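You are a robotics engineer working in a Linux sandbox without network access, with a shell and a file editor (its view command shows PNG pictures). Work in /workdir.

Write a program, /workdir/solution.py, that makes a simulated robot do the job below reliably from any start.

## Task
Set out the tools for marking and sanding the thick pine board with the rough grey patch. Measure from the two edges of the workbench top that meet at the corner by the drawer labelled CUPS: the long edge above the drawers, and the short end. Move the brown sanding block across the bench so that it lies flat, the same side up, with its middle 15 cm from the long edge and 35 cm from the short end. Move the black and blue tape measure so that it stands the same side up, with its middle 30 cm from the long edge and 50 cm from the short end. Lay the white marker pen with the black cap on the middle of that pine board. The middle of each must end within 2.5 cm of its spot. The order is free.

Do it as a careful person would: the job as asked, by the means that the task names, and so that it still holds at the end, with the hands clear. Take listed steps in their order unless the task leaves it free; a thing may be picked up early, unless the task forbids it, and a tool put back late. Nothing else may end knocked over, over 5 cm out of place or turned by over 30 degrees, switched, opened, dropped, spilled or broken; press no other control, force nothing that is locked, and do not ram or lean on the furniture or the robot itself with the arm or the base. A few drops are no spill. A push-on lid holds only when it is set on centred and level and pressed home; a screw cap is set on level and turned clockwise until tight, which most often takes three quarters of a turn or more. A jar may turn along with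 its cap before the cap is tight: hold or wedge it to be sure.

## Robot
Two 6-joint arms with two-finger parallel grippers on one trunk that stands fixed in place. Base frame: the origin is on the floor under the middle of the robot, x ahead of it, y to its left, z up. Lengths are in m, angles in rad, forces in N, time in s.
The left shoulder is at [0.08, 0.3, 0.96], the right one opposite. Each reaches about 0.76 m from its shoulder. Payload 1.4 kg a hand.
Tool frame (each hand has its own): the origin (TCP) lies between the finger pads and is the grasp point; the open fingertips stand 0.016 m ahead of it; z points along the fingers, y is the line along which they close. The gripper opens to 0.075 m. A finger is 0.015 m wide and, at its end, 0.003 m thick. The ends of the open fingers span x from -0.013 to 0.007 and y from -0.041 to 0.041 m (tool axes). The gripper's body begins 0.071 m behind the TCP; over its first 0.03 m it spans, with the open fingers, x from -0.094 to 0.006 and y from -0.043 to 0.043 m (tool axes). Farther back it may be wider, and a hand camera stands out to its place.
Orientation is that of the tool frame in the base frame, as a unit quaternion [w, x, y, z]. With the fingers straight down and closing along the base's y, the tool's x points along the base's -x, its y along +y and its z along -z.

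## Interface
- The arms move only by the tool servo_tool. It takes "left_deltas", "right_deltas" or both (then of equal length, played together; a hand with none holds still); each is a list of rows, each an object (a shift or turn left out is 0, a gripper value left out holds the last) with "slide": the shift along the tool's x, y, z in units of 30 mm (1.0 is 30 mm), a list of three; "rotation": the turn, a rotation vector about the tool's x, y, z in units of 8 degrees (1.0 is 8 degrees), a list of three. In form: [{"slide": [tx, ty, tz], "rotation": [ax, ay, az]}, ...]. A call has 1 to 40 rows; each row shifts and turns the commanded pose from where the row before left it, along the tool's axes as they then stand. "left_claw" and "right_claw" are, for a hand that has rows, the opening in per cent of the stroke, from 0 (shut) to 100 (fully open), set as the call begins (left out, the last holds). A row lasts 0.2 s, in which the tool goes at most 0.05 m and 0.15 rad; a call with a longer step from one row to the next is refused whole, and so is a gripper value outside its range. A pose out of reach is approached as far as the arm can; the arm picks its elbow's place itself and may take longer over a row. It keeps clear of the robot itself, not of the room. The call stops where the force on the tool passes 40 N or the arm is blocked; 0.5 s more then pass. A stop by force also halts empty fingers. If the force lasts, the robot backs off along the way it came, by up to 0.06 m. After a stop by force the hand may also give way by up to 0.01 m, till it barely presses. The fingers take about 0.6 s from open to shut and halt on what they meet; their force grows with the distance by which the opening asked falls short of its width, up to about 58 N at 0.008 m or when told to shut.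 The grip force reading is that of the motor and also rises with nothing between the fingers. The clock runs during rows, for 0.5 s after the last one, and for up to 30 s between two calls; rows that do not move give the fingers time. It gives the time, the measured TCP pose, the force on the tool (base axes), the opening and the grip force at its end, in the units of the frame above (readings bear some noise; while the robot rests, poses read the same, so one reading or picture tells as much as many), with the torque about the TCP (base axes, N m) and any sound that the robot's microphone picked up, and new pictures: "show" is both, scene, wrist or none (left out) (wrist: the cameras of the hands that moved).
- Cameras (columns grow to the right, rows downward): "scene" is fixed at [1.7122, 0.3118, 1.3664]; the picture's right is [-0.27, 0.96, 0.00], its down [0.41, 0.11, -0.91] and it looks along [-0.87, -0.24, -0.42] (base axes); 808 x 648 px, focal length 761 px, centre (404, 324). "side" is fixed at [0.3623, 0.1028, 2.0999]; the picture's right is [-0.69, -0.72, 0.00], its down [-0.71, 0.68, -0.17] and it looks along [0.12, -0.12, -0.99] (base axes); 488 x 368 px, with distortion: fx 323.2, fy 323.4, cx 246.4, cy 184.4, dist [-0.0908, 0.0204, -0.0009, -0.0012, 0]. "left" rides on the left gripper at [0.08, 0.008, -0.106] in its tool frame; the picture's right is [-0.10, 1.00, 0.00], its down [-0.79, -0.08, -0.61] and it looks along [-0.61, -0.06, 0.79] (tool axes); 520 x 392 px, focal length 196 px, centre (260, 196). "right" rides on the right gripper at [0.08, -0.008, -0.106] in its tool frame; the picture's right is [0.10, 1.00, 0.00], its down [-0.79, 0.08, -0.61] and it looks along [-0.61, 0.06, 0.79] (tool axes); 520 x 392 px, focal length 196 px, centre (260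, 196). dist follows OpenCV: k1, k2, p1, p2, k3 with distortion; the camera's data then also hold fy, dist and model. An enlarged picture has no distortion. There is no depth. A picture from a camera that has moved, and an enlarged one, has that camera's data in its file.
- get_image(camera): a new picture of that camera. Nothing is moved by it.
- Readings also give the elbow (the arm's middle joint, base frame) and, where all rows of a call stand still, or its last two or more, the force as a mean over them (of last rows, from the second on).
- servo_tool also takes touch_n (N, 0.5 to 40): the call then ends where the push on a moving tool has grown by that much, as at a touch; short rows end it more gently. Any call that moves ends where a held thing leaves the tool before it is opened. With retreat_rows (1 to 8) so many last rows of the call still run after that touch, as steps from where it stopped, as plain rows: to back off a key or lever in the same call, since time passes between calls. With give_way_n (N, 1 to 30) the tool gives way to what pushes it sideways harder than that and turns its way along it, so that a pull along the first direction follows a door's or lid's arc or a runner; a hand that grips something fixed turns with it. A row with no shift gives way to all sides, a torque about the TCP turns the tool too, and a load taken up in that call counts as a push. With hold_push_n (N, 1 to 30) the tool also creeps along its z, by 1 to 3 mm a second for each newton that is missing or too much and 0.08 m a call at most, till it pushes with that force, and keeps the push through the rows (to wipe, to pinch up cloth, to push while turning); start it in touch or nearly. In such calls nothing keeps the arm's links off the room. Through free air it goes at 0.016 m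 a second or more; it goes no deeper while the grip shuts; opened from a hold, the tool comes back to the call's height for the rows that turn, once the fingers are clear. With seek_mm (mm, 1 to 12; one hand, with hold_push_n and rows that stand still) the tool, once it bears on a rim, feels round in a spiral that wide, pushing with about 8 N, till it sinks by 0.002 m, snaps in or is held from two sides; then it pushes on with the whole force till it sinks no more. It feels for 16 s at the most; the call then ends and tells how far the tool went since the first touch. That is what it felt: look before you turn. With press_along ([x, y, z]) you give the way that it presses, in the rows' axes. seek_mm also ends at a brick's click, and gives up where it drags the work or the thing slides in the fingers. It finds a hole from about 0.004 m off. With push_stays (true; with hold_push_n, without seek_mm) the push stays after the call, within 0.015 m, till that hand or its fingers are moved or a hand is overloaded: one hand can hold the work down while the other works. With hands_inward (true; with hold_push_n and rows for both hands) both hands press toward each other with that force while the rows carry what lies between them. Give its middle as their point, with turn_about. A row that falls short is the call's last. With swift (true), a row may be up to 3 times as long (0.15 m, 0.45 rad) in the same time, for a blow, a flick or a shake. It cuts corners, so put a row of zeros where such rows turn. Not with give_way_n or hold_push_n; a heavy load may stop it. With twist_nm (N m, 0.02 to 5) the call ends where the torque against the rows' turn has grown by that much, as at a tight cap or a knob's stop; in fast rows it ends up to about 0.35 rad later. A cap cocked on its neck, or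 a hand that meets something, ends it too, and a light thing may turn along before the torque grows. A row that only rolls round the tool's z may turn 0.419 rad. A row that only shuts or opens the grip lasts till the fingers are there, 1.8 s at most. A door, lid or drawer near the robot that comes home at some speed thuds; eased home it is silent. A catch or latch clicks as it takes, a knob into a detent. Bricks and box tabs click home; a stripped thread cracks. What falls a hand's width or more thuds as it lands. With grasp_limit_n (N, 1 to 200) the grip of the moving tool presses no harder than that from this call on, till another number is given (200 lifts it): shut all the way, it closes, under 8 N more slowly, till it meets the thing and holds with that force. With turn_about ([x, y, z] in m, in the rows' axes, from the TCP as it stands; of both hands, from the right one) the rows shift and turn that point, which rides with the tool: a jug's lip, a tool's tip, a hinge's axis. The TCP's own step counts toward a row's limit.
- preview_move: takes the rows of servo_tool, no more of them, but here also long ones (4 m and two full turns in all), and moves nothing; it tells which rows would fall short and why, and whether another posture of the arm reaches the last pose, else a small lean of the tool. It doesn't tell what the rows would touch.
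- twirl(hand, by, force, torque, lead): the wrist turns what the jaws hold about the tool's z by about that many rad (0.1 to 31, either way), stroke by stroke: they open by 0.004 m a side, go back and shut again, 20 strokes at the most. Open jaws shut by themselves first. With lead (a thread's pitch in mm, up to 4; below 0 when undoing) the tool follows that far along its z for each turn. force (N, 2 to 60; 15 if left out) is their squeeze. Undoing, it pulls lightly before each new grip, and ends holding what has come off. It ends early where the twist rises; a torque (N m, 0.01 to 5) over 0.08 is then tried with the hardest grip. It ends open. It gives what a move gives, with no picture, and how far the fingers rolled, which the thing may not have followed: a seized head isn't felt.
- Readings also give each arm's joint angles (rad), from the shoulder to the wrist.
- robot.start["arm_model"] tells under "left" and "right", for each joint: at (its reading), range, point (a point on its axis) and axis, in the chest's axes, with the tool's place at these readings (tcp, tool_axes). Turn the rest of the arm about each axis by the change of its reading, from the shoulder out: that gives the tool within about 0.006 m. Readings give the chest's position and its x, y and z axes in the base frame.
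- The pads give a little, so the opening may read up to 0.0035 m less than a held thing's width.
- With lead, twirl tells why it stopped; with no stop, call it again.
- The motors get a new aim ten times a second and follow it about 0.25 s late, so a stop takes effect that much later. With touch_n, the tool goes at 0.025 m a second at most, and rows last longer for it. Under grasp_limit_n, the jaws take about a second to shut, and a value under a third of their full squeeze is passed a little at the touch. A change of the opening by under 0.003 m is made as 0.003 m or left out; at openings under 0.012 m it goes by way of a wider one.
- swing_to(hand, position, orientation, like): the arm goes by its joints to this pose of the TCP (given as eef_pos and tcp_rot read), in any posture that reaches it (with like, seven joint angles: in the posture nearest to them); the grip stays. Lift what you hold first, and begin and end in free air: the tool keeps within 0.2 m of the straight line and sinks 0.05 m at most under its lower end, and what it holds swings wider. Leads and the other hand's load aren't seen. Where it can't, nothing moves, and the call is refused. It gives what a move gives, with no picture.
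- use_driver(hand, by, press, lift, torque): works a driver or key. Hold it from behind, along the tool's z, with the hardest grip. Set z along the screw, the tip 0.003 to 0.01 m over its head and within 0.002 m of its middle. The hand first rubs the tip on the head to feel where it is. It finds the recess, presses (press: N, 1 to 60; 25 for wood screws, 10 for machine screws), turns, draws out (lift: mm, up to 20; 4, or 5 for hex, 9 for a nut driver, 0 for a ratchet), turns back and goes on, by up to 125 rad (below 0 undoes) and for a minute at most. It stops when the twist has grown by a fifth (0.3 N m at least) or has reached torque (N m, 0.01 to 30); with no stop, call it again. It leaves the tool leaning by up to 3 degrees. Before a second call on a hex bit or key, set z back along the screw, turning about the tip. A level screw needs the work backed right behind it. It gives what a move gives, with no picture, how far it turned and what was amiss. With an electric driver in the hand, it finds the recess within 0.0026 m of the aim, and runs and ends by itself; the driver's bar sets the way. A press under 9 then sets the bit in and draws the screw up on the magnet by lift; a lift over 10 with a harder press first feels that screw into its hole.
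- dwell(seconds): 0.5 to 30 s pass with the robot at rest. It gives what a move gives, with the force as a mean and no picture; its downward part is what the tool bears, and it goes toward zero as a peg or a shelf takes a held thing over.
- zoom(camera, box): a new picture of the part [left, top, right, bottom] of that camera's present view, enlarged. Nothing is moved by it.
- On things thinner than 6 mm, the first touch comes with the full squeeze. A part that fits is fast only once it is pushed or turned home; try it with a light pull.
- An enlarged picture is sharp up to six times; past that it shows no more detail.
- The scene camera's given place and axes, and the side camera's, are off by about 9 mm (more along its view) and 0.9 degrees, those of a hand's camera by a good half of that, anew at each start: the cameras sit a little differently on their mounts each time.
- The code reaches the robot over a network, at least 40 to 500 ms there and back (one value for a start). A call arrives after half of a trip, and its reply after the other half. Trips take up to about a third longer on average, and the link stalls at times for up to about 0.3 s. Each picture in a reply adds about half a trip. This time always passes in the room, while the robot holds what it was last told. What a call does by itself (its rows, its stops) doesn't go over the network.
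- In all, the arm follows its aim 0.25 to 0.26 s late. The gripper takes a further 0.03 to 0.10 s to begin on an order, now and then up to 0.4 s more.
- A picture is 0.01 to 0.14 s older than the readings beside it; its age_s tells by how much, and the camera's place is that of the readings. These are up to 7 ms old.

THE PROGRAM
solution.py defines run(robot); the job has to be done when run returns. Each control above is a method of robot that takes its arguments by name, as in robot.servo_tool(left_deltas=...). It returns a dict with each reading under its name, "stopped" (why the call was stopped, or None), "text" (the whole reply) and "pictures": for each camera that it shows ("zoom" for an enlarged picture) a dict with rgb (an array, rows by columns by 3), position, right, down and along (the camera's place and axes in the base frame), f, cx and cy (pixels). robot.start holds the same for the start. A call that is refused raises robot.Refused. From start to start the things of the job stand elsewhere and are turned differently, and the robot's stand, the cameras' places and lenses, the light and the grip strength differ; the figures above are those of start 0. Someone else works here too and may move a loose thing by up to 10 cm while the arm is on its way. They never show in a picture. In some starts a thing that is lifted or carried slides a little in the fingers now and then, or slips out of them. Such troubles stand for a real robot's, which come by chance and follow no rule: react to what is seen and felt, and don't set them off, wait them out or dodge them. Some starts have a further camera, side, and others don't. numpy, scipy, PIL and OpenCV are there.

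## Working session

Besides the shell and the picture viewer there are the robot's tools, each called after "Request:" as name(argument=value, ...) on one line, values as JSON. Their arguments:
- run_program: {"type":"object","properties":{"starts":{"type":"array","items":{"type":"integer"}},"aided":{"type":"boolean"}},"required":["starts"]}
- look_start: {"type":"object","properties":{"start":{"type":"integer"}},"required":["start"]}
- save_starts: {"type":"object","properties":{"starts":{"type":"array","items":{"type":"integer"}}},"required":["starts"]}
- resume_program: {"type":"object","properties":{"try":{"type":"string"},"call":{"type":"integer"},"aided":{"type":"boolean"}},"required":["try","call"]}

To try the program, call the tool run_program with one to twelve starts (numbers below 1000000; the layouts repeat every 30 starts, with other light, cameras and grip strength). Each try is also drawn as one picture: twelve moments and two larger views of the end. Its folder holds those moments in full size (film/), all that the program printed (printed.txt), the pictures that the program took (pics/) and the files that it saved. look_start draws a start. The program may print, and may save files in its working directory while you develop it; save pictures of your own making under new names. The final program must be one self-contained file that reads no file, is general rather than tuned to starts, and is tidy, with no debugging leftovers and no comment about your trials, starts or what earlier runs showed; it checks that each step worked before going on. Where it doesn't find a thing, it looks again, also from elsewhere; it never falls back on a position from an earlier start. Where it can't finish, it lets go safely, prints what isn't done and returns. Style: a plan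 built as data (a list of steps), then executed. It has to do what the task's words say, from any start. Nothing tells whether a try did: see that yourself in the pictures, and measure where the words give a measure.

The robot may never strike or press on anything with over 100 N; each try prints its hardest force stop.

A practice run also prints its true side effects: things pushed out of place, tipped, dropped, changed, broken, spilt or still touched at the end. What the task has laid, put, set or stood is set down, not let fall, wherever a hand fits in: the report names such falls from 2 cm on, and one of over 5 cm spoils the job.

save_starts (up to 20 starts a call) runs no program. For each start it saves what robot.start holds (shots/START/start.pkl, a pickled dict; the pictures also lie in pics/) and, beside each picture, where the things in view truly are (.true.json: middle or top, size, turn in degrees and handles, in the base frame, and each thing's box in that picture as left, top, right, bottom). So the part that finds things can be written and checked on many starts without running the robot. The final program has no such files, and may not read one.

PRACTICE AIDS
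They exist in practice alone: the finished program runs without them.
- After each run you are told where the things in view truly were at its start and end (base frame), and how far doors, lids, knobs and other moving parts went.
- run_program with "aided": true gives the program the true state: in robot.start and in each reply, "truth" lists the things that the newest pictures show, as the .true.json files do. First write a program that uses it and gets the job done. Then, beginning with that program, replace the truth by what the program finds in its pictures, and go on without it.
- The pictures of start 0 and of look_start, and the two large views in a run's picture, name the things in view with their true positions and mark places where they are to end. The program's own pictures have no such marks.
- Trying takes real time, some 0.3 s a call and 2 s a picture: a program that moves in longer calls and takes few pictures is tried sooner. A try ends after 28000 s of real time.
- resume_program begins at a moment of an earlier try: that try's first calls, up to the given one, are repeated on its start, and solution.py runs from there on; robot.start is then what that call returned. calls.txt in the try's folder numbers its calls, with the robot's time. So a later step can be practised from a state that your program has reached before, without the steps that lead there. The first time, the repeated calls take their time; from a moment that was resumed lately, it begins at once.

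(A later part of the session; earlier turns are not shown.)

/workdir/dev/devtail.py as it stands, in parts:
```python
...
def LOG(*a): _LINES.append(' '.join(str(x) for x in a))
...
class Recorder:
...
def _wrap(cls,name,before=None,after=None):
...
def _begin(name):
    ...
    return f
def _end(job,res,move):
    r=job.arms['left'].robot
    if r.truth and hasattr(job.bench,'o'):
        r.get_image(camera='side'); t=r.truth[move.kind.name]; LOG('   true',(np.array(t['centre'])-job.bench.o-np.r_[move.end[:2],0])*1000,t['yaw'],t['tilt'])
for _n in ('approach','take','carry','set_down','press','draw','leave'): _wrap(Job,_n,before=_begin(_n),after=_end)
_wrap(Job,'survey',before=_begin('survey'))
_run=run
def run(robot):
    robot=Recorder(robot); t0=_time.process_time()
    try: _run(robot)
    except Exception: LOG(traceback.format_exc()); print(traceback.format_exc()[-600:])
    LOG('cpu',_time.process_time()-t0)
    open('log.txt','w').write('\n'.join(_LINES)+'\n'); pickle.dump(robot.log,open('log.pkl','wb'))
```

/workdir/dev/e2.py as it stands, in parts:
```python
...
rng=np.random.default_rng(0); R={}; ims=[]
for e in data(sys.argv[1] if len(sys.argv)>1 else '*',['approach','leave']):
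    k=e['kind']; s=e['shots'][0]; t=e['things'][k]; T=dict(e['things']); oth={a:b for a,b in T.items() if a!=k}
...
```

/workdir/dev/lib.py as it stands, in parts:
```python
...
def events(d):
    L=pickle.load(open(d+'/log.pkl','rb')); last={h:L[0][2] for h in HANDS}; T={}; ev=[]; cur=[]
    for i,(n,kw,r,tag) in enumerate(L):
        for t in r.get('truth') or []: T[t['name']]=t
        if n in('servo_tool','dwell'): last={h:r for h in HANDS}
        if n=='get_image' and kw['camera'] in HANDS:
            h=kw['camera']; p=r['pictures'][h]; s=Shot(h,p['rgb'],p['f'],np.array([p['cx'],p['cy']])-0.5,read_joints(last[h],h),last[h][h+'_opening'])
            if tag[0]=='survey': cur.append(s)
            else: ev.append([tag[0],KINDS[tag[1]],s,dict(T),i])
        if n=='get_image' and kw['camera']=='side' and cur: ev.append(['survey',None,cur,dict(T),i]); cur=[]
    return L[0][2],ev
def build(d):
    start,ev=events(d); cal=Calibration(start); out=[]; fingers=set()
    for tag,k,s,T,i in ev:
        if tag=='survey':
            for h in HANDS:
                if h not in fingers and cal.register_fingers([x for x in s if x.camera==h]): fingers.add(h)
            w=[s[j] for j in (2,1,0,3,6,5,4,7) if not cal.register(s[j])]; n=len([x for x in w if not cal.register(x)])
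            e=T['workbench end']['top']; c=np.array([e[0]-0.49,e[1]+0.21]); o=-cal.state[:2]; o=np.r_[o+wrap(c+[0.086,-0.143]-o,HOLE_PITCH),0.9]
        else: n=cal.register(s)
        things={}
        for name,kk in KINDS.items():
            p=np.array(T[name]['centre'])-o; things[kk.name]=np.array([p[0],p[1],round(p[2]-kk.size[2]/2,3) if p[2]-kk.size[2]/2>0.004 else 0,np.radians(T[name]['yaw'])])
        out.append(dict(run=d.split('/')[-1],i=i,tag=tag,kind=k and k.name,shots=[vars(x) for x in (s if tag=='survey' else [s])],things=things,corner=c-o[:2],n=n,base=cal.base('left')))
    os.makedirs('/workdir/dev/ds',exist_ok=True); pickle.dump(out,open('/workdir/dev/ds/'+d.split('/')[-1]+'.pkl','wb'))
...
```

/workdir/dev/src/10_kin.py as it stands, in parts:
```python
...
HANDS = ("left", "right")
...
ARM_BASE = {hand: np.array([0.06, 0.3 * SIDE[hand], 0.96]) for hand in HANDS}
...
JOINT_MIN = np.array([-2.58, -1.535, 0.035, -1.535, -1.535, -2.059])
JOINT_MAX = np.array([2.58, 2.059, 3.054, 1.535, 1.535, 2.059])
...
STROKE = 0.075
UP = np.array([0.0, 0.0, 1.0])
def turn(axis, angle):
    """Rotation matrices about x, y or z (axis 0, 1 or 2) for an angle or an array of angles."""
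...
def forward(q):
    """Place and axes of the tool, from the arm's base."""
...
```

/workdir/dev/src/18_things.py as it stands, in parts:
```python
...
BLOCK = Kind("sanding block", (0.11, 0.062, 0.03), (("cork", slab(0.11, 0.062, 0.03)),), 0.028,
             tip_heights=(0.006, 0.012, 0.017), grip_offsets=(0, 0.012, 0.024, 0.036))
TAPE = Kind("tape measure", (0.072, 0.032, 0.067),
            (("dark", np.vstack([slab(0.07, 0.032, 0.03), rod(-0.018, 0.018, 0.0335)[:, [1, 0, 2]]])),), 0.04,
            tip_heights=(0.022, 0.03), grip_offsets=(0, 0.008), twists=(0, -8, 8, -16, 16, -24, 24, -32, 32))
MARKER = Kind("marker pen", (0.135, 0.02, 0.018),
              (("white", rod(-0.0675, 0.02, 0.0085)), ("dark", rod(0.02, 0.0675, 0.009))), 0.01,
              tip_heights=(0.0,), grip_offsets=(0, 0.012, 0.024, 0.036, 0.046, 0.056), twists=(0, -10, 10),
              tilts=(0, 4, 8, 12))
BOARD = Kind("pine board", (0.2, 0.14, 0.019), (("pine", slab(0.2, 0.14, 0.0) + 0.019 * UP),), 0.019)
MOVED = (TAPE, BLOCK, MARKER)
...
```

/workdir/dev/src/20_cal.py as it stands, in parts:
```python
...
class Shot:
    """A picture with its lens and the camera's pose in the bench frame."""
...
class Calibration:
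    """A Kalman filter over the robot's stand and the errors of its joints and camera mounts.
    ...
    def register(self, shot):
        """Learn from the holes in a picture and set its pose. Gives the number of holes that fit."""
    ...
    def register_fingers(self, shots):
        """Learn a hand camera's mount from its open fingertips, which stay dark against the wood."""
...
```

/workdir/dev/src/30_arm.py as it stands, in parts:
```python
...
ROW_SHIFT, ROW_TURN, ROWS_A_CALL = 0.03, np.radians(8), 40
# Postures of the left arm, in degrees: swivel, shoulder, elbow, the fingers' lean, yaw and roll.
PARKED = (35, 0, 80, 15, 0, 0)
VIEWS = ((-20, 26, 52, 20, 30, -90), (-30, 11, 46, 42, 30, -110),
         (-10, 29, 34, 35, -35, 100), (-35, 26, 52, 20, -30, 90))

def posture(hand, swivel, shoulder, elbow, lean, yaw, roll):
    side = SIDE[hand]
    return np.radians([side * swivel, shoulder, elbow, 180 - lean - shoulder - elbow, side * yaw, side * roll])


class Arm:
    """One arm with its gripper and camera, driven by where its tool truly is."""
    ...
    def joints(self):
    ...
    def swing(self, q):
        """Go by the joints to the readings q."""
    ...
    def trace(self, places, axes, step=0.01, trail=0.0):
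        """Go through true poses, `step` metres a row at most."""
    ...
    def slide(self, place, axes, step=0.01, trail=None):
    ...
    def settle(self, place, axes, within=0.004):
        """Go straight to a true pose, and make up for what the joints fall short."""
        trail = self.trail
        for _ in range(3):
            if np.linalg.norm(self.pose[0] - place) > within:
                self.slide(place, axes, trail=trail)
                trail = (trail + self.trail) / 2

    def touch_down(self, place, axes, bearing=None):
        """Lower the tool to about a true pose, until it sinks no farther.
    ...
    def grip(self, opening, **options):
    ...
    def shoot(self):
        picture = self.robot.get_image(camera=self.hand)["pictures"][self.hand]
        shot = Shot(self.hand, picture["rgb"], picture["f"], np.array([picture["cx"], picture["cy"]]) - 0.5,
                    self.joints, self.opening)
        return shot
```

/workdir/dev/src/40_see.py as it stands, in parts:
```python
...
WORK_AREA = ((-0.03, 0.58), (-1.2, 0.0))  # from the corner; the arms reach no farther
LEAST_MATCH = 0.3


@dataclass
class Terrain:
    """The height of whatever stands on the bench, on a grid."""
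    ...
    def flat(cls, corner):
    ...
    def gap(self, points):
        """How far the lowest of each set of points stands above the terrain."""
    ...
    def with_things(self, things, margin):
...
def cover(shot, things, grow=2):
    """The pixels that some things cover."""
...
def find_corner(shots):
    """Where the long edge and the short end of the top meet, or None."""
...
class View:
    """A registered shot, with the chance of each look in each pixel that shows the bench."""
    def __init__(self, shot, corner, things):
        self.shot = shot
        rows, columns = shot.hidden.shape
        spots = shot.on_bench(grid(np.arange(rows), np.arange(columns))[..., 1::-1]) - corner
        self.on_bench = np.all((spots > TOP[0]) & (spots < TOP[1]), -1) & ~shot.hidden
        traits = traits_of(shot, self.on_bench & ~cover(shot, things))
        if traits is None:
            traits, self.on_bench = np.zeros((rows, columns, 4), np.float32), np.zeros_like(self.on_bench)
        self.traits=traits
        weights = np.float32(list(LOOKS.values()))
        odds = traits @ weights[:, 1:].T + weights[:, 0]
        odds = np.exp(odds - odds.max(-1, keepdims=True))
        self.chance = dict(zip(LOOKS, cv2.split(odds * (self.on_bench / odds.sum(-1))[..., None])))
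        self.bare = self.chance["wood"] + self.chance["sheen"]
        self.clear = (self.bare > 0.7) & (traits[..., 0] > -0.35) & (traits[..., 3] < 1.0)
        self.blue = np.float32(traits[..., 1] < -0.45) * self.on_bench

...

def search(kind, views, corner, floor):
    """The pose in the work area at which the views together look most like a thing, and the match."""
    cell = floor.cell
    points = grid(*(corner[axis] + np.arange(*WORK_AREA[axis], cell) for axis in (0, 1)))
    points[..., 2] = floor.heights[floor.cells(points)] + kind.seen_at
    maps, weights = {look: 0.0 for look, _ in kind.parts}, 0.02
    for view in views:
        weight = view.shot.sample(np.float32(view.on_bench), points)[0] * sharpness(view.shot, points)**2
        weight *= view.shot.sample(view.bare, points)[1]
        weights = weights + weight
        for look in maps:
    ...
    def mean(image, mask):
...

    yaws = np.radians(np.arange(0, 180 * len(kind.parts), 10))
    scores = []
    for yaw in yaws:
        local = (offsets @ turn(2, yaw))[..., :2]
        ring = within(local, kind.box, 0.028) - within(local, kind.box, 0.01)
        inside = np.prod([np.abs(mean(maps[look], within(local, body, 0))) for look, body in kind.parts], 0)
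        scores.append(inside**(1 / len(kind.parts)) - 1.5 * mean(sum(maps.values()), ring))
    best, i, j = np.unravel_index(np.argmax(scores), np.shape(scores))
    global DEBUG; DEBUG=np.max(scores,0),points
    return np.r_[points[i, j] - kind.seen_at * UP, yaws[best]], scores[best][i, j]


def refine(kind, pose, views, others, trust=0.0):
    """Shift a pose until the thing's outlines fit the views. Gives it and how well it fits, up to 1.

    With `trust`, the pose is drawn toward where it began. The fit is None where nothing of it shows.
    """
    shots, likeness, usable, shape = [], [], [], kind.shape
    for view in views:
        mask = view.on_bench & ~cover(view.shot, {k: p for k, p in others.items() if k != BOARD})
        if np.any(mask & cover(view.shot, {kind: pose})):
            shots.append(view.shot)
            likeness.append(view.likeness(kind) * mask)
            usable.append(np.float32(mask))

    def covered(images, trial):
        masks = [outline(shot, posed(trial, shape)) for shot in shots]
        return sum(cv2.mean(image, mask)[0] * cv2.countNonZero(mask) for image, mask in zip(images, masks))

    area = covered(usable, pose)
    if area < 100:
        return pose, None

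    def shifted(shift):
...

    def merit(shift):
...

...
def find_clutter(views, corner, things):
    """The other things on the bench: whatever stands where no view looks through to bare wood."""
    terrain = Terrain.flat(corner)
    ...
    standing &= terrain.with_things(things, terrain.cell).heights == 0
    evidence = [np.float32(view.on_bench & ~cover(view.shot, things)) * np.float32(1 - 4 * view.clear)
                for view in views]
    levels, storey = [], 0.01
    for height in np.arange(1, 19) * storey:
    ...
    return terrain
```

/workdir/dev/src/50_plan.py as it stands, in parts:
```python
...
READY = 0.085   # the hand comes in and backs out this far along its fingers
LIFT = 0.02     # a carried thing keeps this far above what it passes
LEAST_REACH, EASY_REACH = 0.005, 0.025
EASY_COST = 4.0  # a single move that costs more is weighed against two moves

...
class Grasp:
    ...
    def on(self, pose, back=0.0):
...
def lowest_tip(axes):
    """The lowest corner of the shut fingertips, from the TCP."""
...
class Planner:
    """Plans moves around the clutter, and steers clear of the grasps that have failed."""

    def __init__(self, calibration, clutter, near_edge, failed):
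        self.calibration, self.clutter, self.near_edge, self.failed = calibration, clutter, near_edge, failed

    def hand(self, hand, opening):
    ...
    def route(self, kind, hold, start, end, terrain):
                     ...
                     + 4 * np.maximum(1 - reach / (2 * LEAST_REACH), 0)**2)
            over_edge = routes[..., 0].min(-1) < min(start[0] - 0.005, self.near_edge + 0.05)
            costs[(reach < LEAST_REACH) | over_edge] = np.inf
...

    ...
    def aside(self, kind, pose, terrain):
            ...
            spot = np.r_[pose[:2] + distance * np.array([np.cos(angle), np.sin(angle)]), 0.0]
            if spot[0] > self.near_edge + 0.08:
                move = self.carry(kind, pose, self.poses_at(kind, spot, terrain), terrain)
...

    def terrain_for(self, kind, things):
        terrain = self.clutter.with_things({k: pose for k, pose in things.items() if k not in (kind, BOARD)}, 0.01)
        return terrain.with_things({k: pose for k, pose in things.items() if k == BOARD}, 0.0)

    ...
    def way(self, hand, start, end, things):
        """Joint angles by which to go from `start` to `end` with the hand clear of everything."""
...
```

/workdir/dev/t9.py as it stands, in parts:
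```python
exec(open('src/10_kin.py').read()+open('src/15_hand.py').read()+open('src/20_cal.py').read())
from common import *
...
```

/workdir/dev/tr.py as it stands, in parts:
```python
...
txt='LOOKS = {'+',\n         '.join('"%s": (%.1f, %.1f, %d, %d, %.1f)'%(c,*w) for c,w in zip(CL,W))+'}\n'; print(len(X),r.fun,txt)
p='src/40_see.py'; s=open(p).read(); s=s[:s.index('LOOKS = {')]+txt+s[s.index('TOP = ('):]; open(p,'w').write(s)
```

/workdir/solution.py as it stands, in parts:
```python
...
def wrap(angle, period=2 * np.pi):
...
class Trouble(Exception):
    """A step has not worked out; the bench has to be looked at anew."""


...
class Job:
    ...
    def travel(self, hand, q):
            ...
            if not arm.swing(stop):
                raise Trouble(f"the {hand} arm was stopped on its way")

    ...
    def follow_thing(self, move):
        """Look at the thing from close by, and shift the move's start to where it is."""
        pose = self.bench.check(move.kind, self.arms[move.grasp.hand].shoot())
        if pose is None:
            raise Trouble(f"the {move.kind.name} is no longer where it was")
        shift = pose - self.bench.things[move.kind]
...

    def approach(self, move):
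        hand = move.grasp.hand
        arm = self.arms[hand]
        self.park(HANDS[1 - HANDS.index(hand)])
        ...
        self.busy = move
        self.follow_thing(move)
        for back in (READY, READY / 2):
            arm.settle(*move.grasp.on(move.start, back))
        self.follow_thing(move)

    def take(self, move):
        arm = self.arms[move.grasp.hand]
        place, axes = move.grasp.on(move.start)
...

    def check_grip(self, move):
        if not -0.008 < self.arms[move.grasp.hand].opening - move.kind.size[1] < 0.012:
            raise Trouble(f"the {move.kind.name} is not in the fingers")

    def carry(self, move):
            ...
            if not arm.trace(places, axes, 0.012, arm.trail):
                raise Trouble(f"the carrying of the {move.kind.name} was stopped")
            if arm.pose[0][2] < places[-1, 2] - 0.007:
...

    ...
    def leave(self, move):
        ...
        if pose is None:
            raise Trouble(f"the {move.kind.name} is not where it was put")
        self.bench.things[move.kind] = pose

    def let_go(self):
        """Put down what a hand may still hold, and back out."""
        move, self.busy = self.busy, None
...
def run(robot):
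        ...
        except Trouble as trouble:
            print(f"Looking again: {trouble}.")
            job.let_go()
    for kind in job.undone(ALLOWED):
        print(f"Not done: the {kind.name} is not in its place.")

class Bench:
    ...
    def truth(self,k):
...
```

View /workdir/view/a.png

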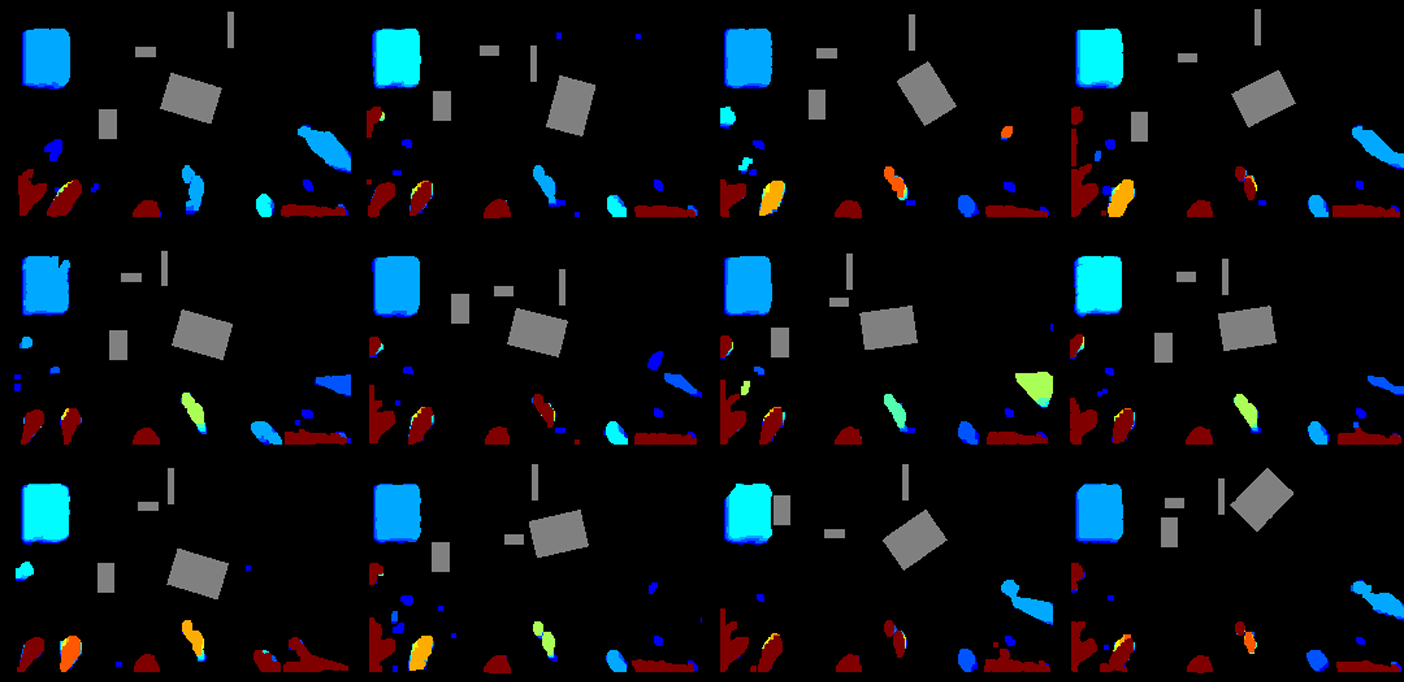

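```bash
cd /workdir/dev; python - <<'E'
p='src/40_see.py'; s=open(p).read()
s=s.replace("""        self.clear = (self.bare > 0.7) & (traits[..., 0] > -0.35) & (traits[..., 3] < 1.0)
""","")
s=s.replace("""    evidence = [np.float32(view.on_bench & ~cover(view.shot, things)) * np.float32(1 - 4 * view.clear)
                for view in views]
""","""    evidence = [np.float32((view.on_bench & ~cover(view.shot, things)) * np.where(view.bare > 0.7, -3, 1))
                for view in views]
""")
s=s.replace("LEAST_MATCH = 0.3\n","LEAST_MATCH, LEAST_FIT = 0.3, 0.3\n")
a=s.index('def search'); b=s.index('    cell = floor.cell')
s=s[:a]+'''def search(kind, views, corner, floor):
    """The poses in the work area at which the views together look most like a thing, with their match."""
'''+s[b:]
a=s.index('    best, i, j = np.unravel'); b=s.index('def refine')
s=s[:a]+'''    turned, match = np.argmax(scores, 0), np.max(scores, 0)
    global DEBUG; DEBUG=match,points
    peaks = np.argwhere((match == ndimage.maximum_filter(match, 2 * half)) & (match > LEAST_MATCH))
    found = [(np.r_[points[i, j] - kind.seen_at * UP, yaws[turned[i, j]]], match[i, j]) for i, j in peaks]
    return sorted(found, key=lambda candidate: -candidate[1])[:3]


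'''+s[b:]
s+='''

def blueness(kind, pose, views):
    """The share of a thing's pixels that are blue."""
    return np.concatenate([view.blue[cover(view.shot, {kind: pose}, 0) & view.on_bench] for view in views]).mean()


class Bench:
    """What is known of the bench: its corner, the things of the job and the clutter."""

    def __init__(self, calibration):
        self.calibration = calibration
        self.fingers_seen = set()
        self.corner, self.things = None, {}
        self.clutter = Terrain.flat(np.array([0.0, 0.8]))

    def survey(self, shots):
        """Find everything anew in pictures from several places. Tells whether all of it was found."""
        for hand in set(HANDS) - self.fingers_seen:
            if self.calibration.register_fingers([shot for shot in shots if shot.camera == hand]):
                self.fingers_seen.add(hand)
        registered = [shot for shot in shots if self.calibration.register(shot)]
        registered += [shot for shot in shots if shot not in registered and self.calibration.register(shot)]
        corner = find_corner(registered) if len(registered) >= 3 else None
        self.things = {}
        if corner is None:
            return False
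        self.corner = corner
        views = [View(shot, corner, {}) for shot in registered]
        for kind in (BOARD, *MOVED):
            self.find(kind, views)
        self.clutter = find_clutter(views, corner, self.things)
        return all(kind in self.things for kind in (BOARD, *MOVED))

    def find(self, kind, views):
        floor = Terrain.flat(self.corner).with_things({k: p for k, p in self.things.items() if k == BOARD}, 0.0)
        best = 0.0
        others = dict(self.things)
        for guess, match in search(kind, views, self.corner, floor):
            pose, fit = refine(kind, guess, views, others)
            if fit > LEAST_FIT and match * fit > best and (kind != TAPE or blueness(kind, pose, views) > 0.01):
                self.things[kind], best = pose, match * fit

    def check(self, kind, shot):
        """A thing's pose, bettered by a close look; or None if it is not where it is thought to be.

        The look is slanting and tells little of the distance, so that stays as it was.
        """
        self.calibration.register(shot)
        expected = self.things[kind]
        others = {k: p for k, p in self.things.items() if k != kind}
        pose, fit = refine(kind, expected, [View(shot, self.corner, self.things)], others, trust=0.01)
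        sight = (expected - np.r_[shot.place, 0]) * [1, 1, 0, 0]
        sight /= np.linalg.norm(sight)
        farther = (pose - expected) @ sight
        pose = pose - farther * sight
        if fit < LEAST_FIT or abs(farther) > 0.02 or np.linalg.norm((pose - expected)[:2]) > 0.015:
            return None
        return pose
'''
s=s.replace("The fit is None where nothing of it shows.","").replace("began. \n","began.\n").replace("return pose, None","return pose, 0.0")
open(p,'w').write(s)

p='src/20_cal.py'; s=open(p).read()
s=s.replace("@dataclass\nclass Shot","@dataclass(eq=False)\nclass Shot"); open(p,'w').write(s)

p='src/30_arm.py'; s=open(p).read()
a=s.index('VIEWS = '); b=s.index('\n\n\ndef posture')
s=s[:a]+'''VIEWS = ((-10, 29, 34, 35, -35, 100), (-35, 26, 52, 20, -30, 90),
         (-20, 26, 52, 20, 30, -90), (-30, 11, 46, 42, 30, -110))
OTHER_VIEWS = ((5, 20, 42, 35, -35, 100), (-25, 12, 48, 35, -30, 105),
               (-5, 18, 50, 28, 30, -100), (-42, 26, 40, 30, 30, -95))'''+s[b:]
s=s.replace('''        """Go straight to a true pose, and make up for what the joints fall short."""
        trail = self.trail
        for _ in range(3):
            if np.linalg.norm(self.pose[0] - place) > within:
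                self.slide(place, axes, trail=trail)
                trail = (trail + self.trail) / 2
''','''        """Go straight to a true pose, and make up for what the joints fall short. Tells whether it came near."""
        trail = self.trail
        for _ in range(3):
            if np.linalg.norm(self.pose[0] - place) > within:
                if not self.slide(place, axes, trail=trail) or np.linalg.norm(self.pose[0] - place) > HELD_UP:
                    return False
                trail = (trail + self.trail) / 2
        return True
''')
s=s.replace("# Postures of","HELD_UP = 0.014  # a tool that ends farther than this from its aim has met something\n# Postures of")
s=s.replace('''        shot = Shot(self.hand, picture["rgb"], picture["f"], np.array([picture["cx"], picture["cy"]]) - 0.5,
                    self.joints, self.opening)
        return shot''','''        centre = np.array([picture["cx"], picture["cy"]]) - 0.5
        return Shot(self.hand, picture["rgb"], picture["f"], centre, self.joints, self.opening)''')
open(p,'w').write(s)

p='src/50_plan.py'; s=open(p).read()
s=s.replace('''    def __init__(self, calibration, clutter, near_edge, failed):
        self.calibration, self.clutter, self.near_edge, self.failed = calibration, clutter, near_edge, failed
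''','''    def __init__(self, calibration, bench, failed, margin=MARGINS[0]):
        self.calibration, self.clutter, self.corner = calibration, bench.clutter, bench.corner
        self.failed, self.margin = failed, margin
''')
s=s.replace("EASY_COST = 4.0","MARGINS = (0.01, 0.005, 0.0)  # room to leave beside other things; less only where nothing else goes\nEASY_COST = 4.0",1)
s=s.replace("self.near_edge + 0.05","self.corner[0] + 0.05").replace("if spot[0] > self.near_edge + 0.08:","if 0.08 < spot[0] - self.corner[0] < 0.42 and spot[1] < self.corner[1] - 0.08:")
s=s.replace('''        terrain = self.clutter.with_things({k: pose for k, pose in things.items() if k not in (kind, BOARD)}, 0.01)
''','''        others = {k: pose for k, pose in things.items() if k not in (kind, BOARD)}
        terrain = self.clutter.with_things(others, self.margin)
''')
s=s.replace("if k == BOARD}, 0.0)","if k == BOARD}, 0.0)")
open(p,'w').write(s)
E
cat > src/60_job.py <<'E'


# ----------------------------------------------------------------------------------------------
# The job.
# ----------------------------------------------------------------------------------------------
FROM_CORNER = {BLOCK: (0.15, -0.35), TAPE: (0.30, -0.50)}  # from the long edge, from the short end
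GOOD_ENOUGH, ALLOWED = 0.013, 0.025
GRIP_FORCE = 35
ROUNDS = 12
CARRYING = ("approach", "take", "carry", "set_down", "leave")
DRAGGING = ("approach", "press", "draw", "leave")


class Trouble(Exception):
    """A step has not worked out; the bench has to be looked at anew."""


def require(condition, complaint):
    if not condition:
        raise Trouble(complaint)


@dataclass
class Step:
    action: str
    move: Move


class Job:
    def __init__(self, robot):
        self.calibration = Calibration(robot.start)
        self.arms = {hand: Arm(robot, hand, self.calibration) for hand in HANDS}
        self.bench = Bench(self.calibration)
        self.failed = []        # grasps that have not worked
        self.busy = None        # the move for which a hand is down among the things
        self.free_trail = 0.0   # how far the empty hand sank below its command

    def planner(self, margin=MARGINS[0]):
        return Planner(self.calibration, self.bench, self.failed, margin)

    def goals(self):
        """The spots of the things that have been found."""
        things = self.bench.things
        goals = {kind: np.r_[self.bench.corner + offset, 0.0]
                 for kind, offset in FROM_CORNER.items() if kind in things}
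        if BOARD in things and MARKER in things:
            goals[MARKER] = np.r_[things[BOARD][:2], BOARD.size[2]]
        return goals

    def undone(self, tolerance):
        goals = self.goals()
        return [kind for kind in MOVED
                if kind not in goals or np.linalg.norm(self.bench.things[kind][:3] - goals[kind]) > tolerance]

    def plan(self):
        goals = self.goals()
        goals = {kind: goals[kind] for kind in self.undone(GOOD_ENOUGH) if kind in goals}
        for margin in MARGINS:
            moves = self.planner(margin).moves(self.bench.things, goals)
            if moves:
                return [Step(action, move) for move in moves for action in (DRAGGING if move.dragged else CARRYING)]
        return []

    def travel(self, hand, q):
        arm = self.arms[hand]
        for stop in self.planner().way(hand, arm.joints, q, self.bench.things):
            require(arm.swing(stop), f"the {hand} arm was stopped on its way")

    def park(self, hand):
        if np.abs(self.arms[hand].joints - posture(hand, *PARKED)).max() > 0.1:
            self.travel(hand, posture(hand, *PARKED))

    def raise_hands(self):
        for arm in self.arms.values():
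            place, axes = arm.pose
            if place[2] < 0.1:
                arm.slide(np.r_[place[:2], 0.125], axes, step=0.025)

    def survey(self, views):
        """Look over the bench with both hands' cameras. Tells whether everything was found."""
        shots = []
        for hand, other in zip(HANDS, HANDS[::-1]):
            self.park(other)
            for view in views:
                self.travel(hand, posture(hand, *view))
                shots.append(self.arms[hand].shoot())
        self.park(HANDS[-1])
        return self.bench.survey(shots)

    def look_and_plan(self):
        """The steps that are left. Where something is missing or has no way, it looks from elsewhere too."""
        for views in (VIEWS, OTHER_VIEWS):
            if self.survey(views):
                plan = self.plan()
                if plan or not self.undone(GOOD_ENOUGH):
                    return plan
        return self.plan()

    def follow_thing(self, move):
        """Look at the thing from close by, and shift the move's start to where it is."""
        pose = self.bench.check(move.kind, self.arms[move.grasp.hand].shoot())
        require(pose is not None, f"the {move.kind.name} is no longer where it was")
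        shift = pose - self.bench.things[move.kind]
        self.bench.things[move.kind], move.start = pose, move.start + shift

    def check_grip(self, move):
        width = self.arms[move.grasp.hand].opening
        require(-0.008 < width - move.kind.size[1] < 0.012, f"the {move.kind.name} is not in the fingers")

    def approach(self, move):
        hand = move.grasp.hand
        self.park(HANDS[1 - HANDS.index(hand)])
        self.travel(hand, self.calibration.joints(hand, *move.grasp.on(move.start, READY))[0])
        self.busy = move
        for stops in ([READY], [READY, READY / 2]):
            for back in stops[len(stops) == 1:]:
                require(self.arms[hand].settle(*move.grasp.on(move.start, back)), f"the {hand} hand was held up")
            self.follow_thing(move)
        self.arms[hand].settle(*move.grasp.on(move.start, READY / 2), within=0.003)

    def take(self, move):
        arm = self.arms[move.grasp.hand]
        place, axes = move.grasp.on(move.start)
        if place[2] + lowest_tip(axes[None])[0, 2] < move.start[2] + 0.002:
            arm.touch_down(place, axes)
        else:
            arm.settle(place, axes)
        require(np.linalg.norm(arm.pose[0] - place) < HELD_UP, f"the fingers did not get round the {move.kind.name}")
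        self.free_trail = arm.trail[2]
        arm.grip(0.0, grasp_limit_n=GRIP_FORCE)
        self.check_grip(move)
        taken = arm.pose[0] - place
        move.hold = replace(move.hold, place=move.hold.place + turn(2, move.start[3]).T @ taken * [1, 0, 1])

    def carry(self, move):
        arm = self.arms[move.grasp.hand]
        shift = np.r_[move.start[:2] - move.route[0, :2], 0, 0]
        route = move.route + np.outer(np.linspace(1, 0, len(move.route)), shift)
        for leg in [route[:1], *np.array_split(route[1:], 3)]:
            places, axes = move.hold.on(leg)
            require(arm.trace(places, axes, 0.012, arm.trail), f"the carrying of the {move.kind.name} was stopped")
            if arm.pose[0][2] < places[-1, 2] - 0.007:
                arm.slide(places[-1], axes[-1])
            self.check_grip(move)

    def set_down(self, move):
        arm = self.arms[move.grasp.hand]
        arm.touch_down(*move.hold.on(move.end), bearing=self.free_trail)
        arm.grip(STROKE)

    def press(self, move):
        arm = self.arms[move.grasp.hand]
        place, axes = move.grasp.on(move.start)
        arm.grip(0.0, grasp_limit_n=GRIP_FORCE)
        arm.touch_down(place, axes)
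        require(np.linalg.norm(arm.pose[0] - place) < HELD_UP, f"the fingers did not meet the {move.kind.name}")

    def draw(self, move):
        arm = self.arms[move.grasp.hand]
        place, axes = move.grasp.on(move.end)
        trail = arm.trail - 0.012 * UP
        arm.slide(*arm.pose, 0.005, trail)
        require(arm.slide(place, axes, 0.006, trail), f"the drawing of the {move.kind.name} was stopped")
        arm.slide(arm.pose[0] + LIFT * UP, axes, trail=0.0)

    def leave(self, move):
        arm = self.arms[move.grasp.hand]
        place, axes = arm.pose
        arm.slide(place - READY * axes[:, 2], axes, trail=0.0)
        if move.dragged:
            arm.grip(STROKE)
        self.busy = None
        self.bench.things[move.kind] = move.end
        require(self.bench.check(move.kind, arm.shoot()) is not None, f"the {move.kind.name} is not where it was put")

    def let_go(self):
        """Put down what a hand may still hold, and back out."""
        move, self.busy = self.busy, None
        if move is None:
            return
        self.failed.append((move.grasp.hand, *move.grasp.on(move.start)))
        arm = self.arms[move.grasp.hand]
        place, axes = arm.pose
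        if 0.005 < arm.opening < STROKE - 0.005:
            floor = -self.planner(0.0).terrain_for(move.kind, self.bench.things).gap(np.r_[place[:2], 0][None])
            arm.touch_down(np.r_[place[:2], floor + move.hold.place[2]], axes, bearing=self.free_trail)
            arm.grip(STROKE)
        place, axes = arm.pose
        clear = move.grasp.on(move.start, READY)[0][2]
        arm.slide(place + axes[:, 2] * max(clear - place[2], 0) / axes[2, 2], axes, trail=0.0)
        arm.grip(STROKE)


def run(robot):
    job = Job(robot)
    job.raise_hands()
    for rounds_left in reversed(range(ROUNDS)):
        try:
            plan = job.look_and_plan()
            if not plan or not rounds_left:
                break
            for step in plan:
                getattr(job, step.action)(step.move)
        except (Trouble, robot.Refused) as trouble:
            print(f"Looking again: {trouble}.")
            job.let_go()
    for kind in job.undone(ALLOWED):
        print(f"Not done: the {kind.name} is not in its place.")
E
python - <<'E'
p='/workdir/dev/src/60_job.py'; s=open(p).read()
a=s.index("        for stops in ([READY]"); b=s.index("    def take(")
s=s[:a]+'''        self.follow_thing(move)
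        for back in (READY, READY / 2):
            require(arm.settle(*move.grasp.on(move.start, back)), f"the {hand} hand was held up")
        self.follow_thing(move)
        arm.settle(*move.grasp.on(move.start, READY / 2))

'''+s[b:]
s=s.replace('''        hand = move.grasp.hand
        self.park(HANDS[1''','''        hand, arm = move.grasp.hand, self.arms[move.grasp.hand]
        self.park(HANDS[1''')
open(p,'w').write(s)
E
cat > e3.py <<'E'
from lib import *
for v in OTHER_VIEWS:
    q=posture('left',*v); p,R=forward(q); p=p+ARM_BASE['left']; cam=p+R@[0.08,0,-0.106]; print(v,(p-[0,0,0.9])*100,(cam-[0,0,.9])*100,R@[-6.1,0,7.9],np.degrees(np.minimum(q-JOINT_MIN,JOINT_MAX-q).min()))
from e1 import err
B=[]
for d in sorted(glob.glob('../runs/00[89]_start*')):
    start,ev=events(d); cal=Calibration(start); b=Bench(cal); tag,k,s,T,i=ev[0]
    shots=[s[j] for j in (2,3,0,1,6,7,4,5)]; t0=time.process_time(); ok=b.survey(shots); dt=time.process_time()-t0
    e=T['workbench end']['top']; c=np.array([e[0]-0.49,e[1]+0.21]); views=[View(x,b.corner,{}) for x in shots]
    print(d[-3:],ok,'%.1fs'%dt,*[(p[:2]-b.corner-(T[k.name]['centre'][:2]-c))*1000 for k,p in b.things.items()],'blue %.3f'%blueness(TAPE,b.things[TAPE],views),'tin %.3f'%blueness(TAPE,np.r_[b.corner+[0.545,-0.13],0,0],views))
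E
python e3.py
```

```text
(5, 20, 42, 35, -35, 100) [48.1 20.5 32.9] [41.7 19.6 44.5] [ 4.8  0.8 -8.7] 4.949021552581359
(-25, 12, 48, 35, -30, 105) [35.3  3.1 33.8] [29.5  4.3 45.7] [ 4.4 -0.8 -8.9] 2.949021552581356
(-5, 18, 50, 28, 30, -100) [47.4 38.5 28.9] [42.6 40.4 41.1] [ 3.6 -1.6 -9.2] 3.9490215525813572
(-42, 26, 40, 30, 30, -95) [46.5  9.8 28.4] [43.2 15.  40.1] [ 2.5 -4.  -8.8] 3.9490215525813572
t28 True 4.2s [-1.7  3.9] [-1.  3.] [-0.5  4. ] [-2.   6.5] blue 0.154 tin 0.000
rt4 True 4.4s [1.5 4.3] [1. 5.] [1. 5.] [0. 6.] blue 0.194 tin 0.000
121 True 4.1s [0.5 4. ] [1. 4.] [1.5 4.5] [-2.  7.] blue 0.157 tin 0.000
125 True 3.9s [-0.3  6. ] [1.  3.5] [-0.  5.] [-2.  7.] blue 0.126 tin 0.000
129 True 4.1s [-0.5  5.8] [1. 5.] [1. 4.] [0. 6.] blue 0.177 tin 0.003
130 True 4.4s [-0.1  5.8] [1.  4.8] [0.  4.5] [-3.  6.] blue 0.226 tin 0.002
131 True 4.6s [-1.1  4.4] [0.5 4. ] [1.5 3.5] [1.  4.5] blue 0.179 tin 0.000
135 True 4.7s [0.7 4.7] [2.5 4. ] [1.5 3. ] [1.  5.5] blue 0.213 tin 0.001
136 True 4.2s [1.2 4. ] [1.5 3.3] [2. 3.] [0.  5.5] blue 0.148 tin 0.001
140 True 4.1s [0.4 5.2] [1.5 5. ] [1.5 5. ] [-1.  7.] blue 0.189 tin 0.000
142 True 4.5s [-0.   4.3] [-1.   2.5] [-2.  2.] [0.5 6. ] blue 0.196 tin 0.000
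145 True 4.0s [-0.2  5.3] [0.  5.7] [-2.   4.5] [0.  6.5] blue 0.170 tin 0.000
```

```bash
cd /workdir/dev; sed -i 's/blueness(kind, pose, views) > 0.01/blueness(kind, pose, views) > 0.03/' src/40_see.py
python - <<'E'
p='devtail.py'; s=open(p).read()
a=s.index('def _end('); b=s.index('_run=run')
s=s[:a]+'''def _end(job,res,move):
    r=job.arms['left'].robot
    if r.truth and 'side' in r.start['pictures']:
        r.get_image(camera='side'); t=r.truth[move.kind.name]; LOG('   true',(np.array(t['centre'])-_origin(job.bench)-np.r_[move.end[:2],0])*1000,t['yaw'],t['tilt'])
def _origin(b):
    e=_R[0].truth['workbench end']['top']; return np.r_[np.array([e[0]-0.49,e[1]+0.21])-b.corner,0.9]
for _n in ('approach','take','carry','set_down','press','draw','leave'): _wrap(Job,_n,before=_begin(_n),after=_end)
def _sv(job,views): r=job.arms['left'].robot; r.tag=('survey',None); LOG('survey',' #%d'%len(r.log),'OTHER' if views is not VIEWS else '')
def _sv_end(job,res,views):
    r=job.arms['left'].robot; b=job.bench
    LOG('   found',res,*[k.name[:2]+str(np.r_[(p[:2]-b.corner)*1000,p[2]*1000,np.degrees(wrap(p[3]))].round()) for k,p in b.things.items()])
    if r.truth:
        if 'side' in r.start['pictures']: r.get_image(camera='side')
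        r.get_image(camera='scene')
        if b.things: LOG('   seen-true',*[k.name[:2]+str(((p[:2]+_origin(b)[:2]-r.truth[k.name]['centre'][:2])*1000).round()) for k,p in b.things.items()])
_wrap(Job,'survey',before=_sv,after=_sv_end)
_wrap(Job,'let_go',before=lambda job: LOG('let_go'))
_wrap(Calibration,'register',after=lambda c,r,s: _H.append(r))
_H=[]; _R=[]; _refine=refine
def refine(kind,pose,views,others,trust=0.0):
    p,f=_refine(kind,pose,views,others,trust)
    if trust: LOG('   check',kind.name[:2],'holes',_H[-1],'fit %.2f'%f,np.r_[(turn(2,pose[3]).T@(p-pose)[:3])[:2]*1000,np.degrees(p[3]-pose[3])])
    elif len(views)>1: LOG('   cand',kind.name[:2],'fit %.2f'%f,_H[-len(views):] if kind==BOARD else '')
    return p,f
'''+s[b:]
s=s.replace("robot=Recorder(robot);","robot=Recorder(robot); _R.append(robot);")
open(p,'w').write(s)
p='lib.py'; s=open(p).read()
s=s.replace("kw['camera']=='side' and cur:","kw['camera']=='scene' and cur:")
s=s.replace("for j in (2,1,0,3,6,5,4,7) if","for j in (range(8) if d.split('/')[-1]>'010' else (2,3,0,1,6,7,4,5)) if")
open(p,'w').write(s)
E
cat > res.py <<'E'
import sys,glob,re,numpy as np,pickle
for d in sorted(glob.glob(f'/workdir/runs/{sys.argv[1]}_start*'),key=lambda d:int(d.split('start')[-1])):
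    t=open(d+'/log.txt').read(); pr=open(d+'/printed.txt').read().strip().replace('\n',' ')
    fits=[float(x) for x in re.findall(r'check .. holes \d+ fit (\S+)',t)]
    print(d.split('start')[-1],'|'.join(' '.join(np.array(l[9:].split(' #')[0].split())[[0,2,-1]]) for l in t.split('\n') if l.startswith('approach')),'surveys',len(re.findall(r'^survey',t,re.M)),'other',t.count('OTHER'),'!!',t.count('!!'),'fit',sorted(fits)[:2],pr.replace('Looking again: ','')[:300])
E
cat src/*.py devtail.py > ../solution.py; python -c "import ast;ast.parse(open('../solution.py').read())"
```

```text
(no output)
```

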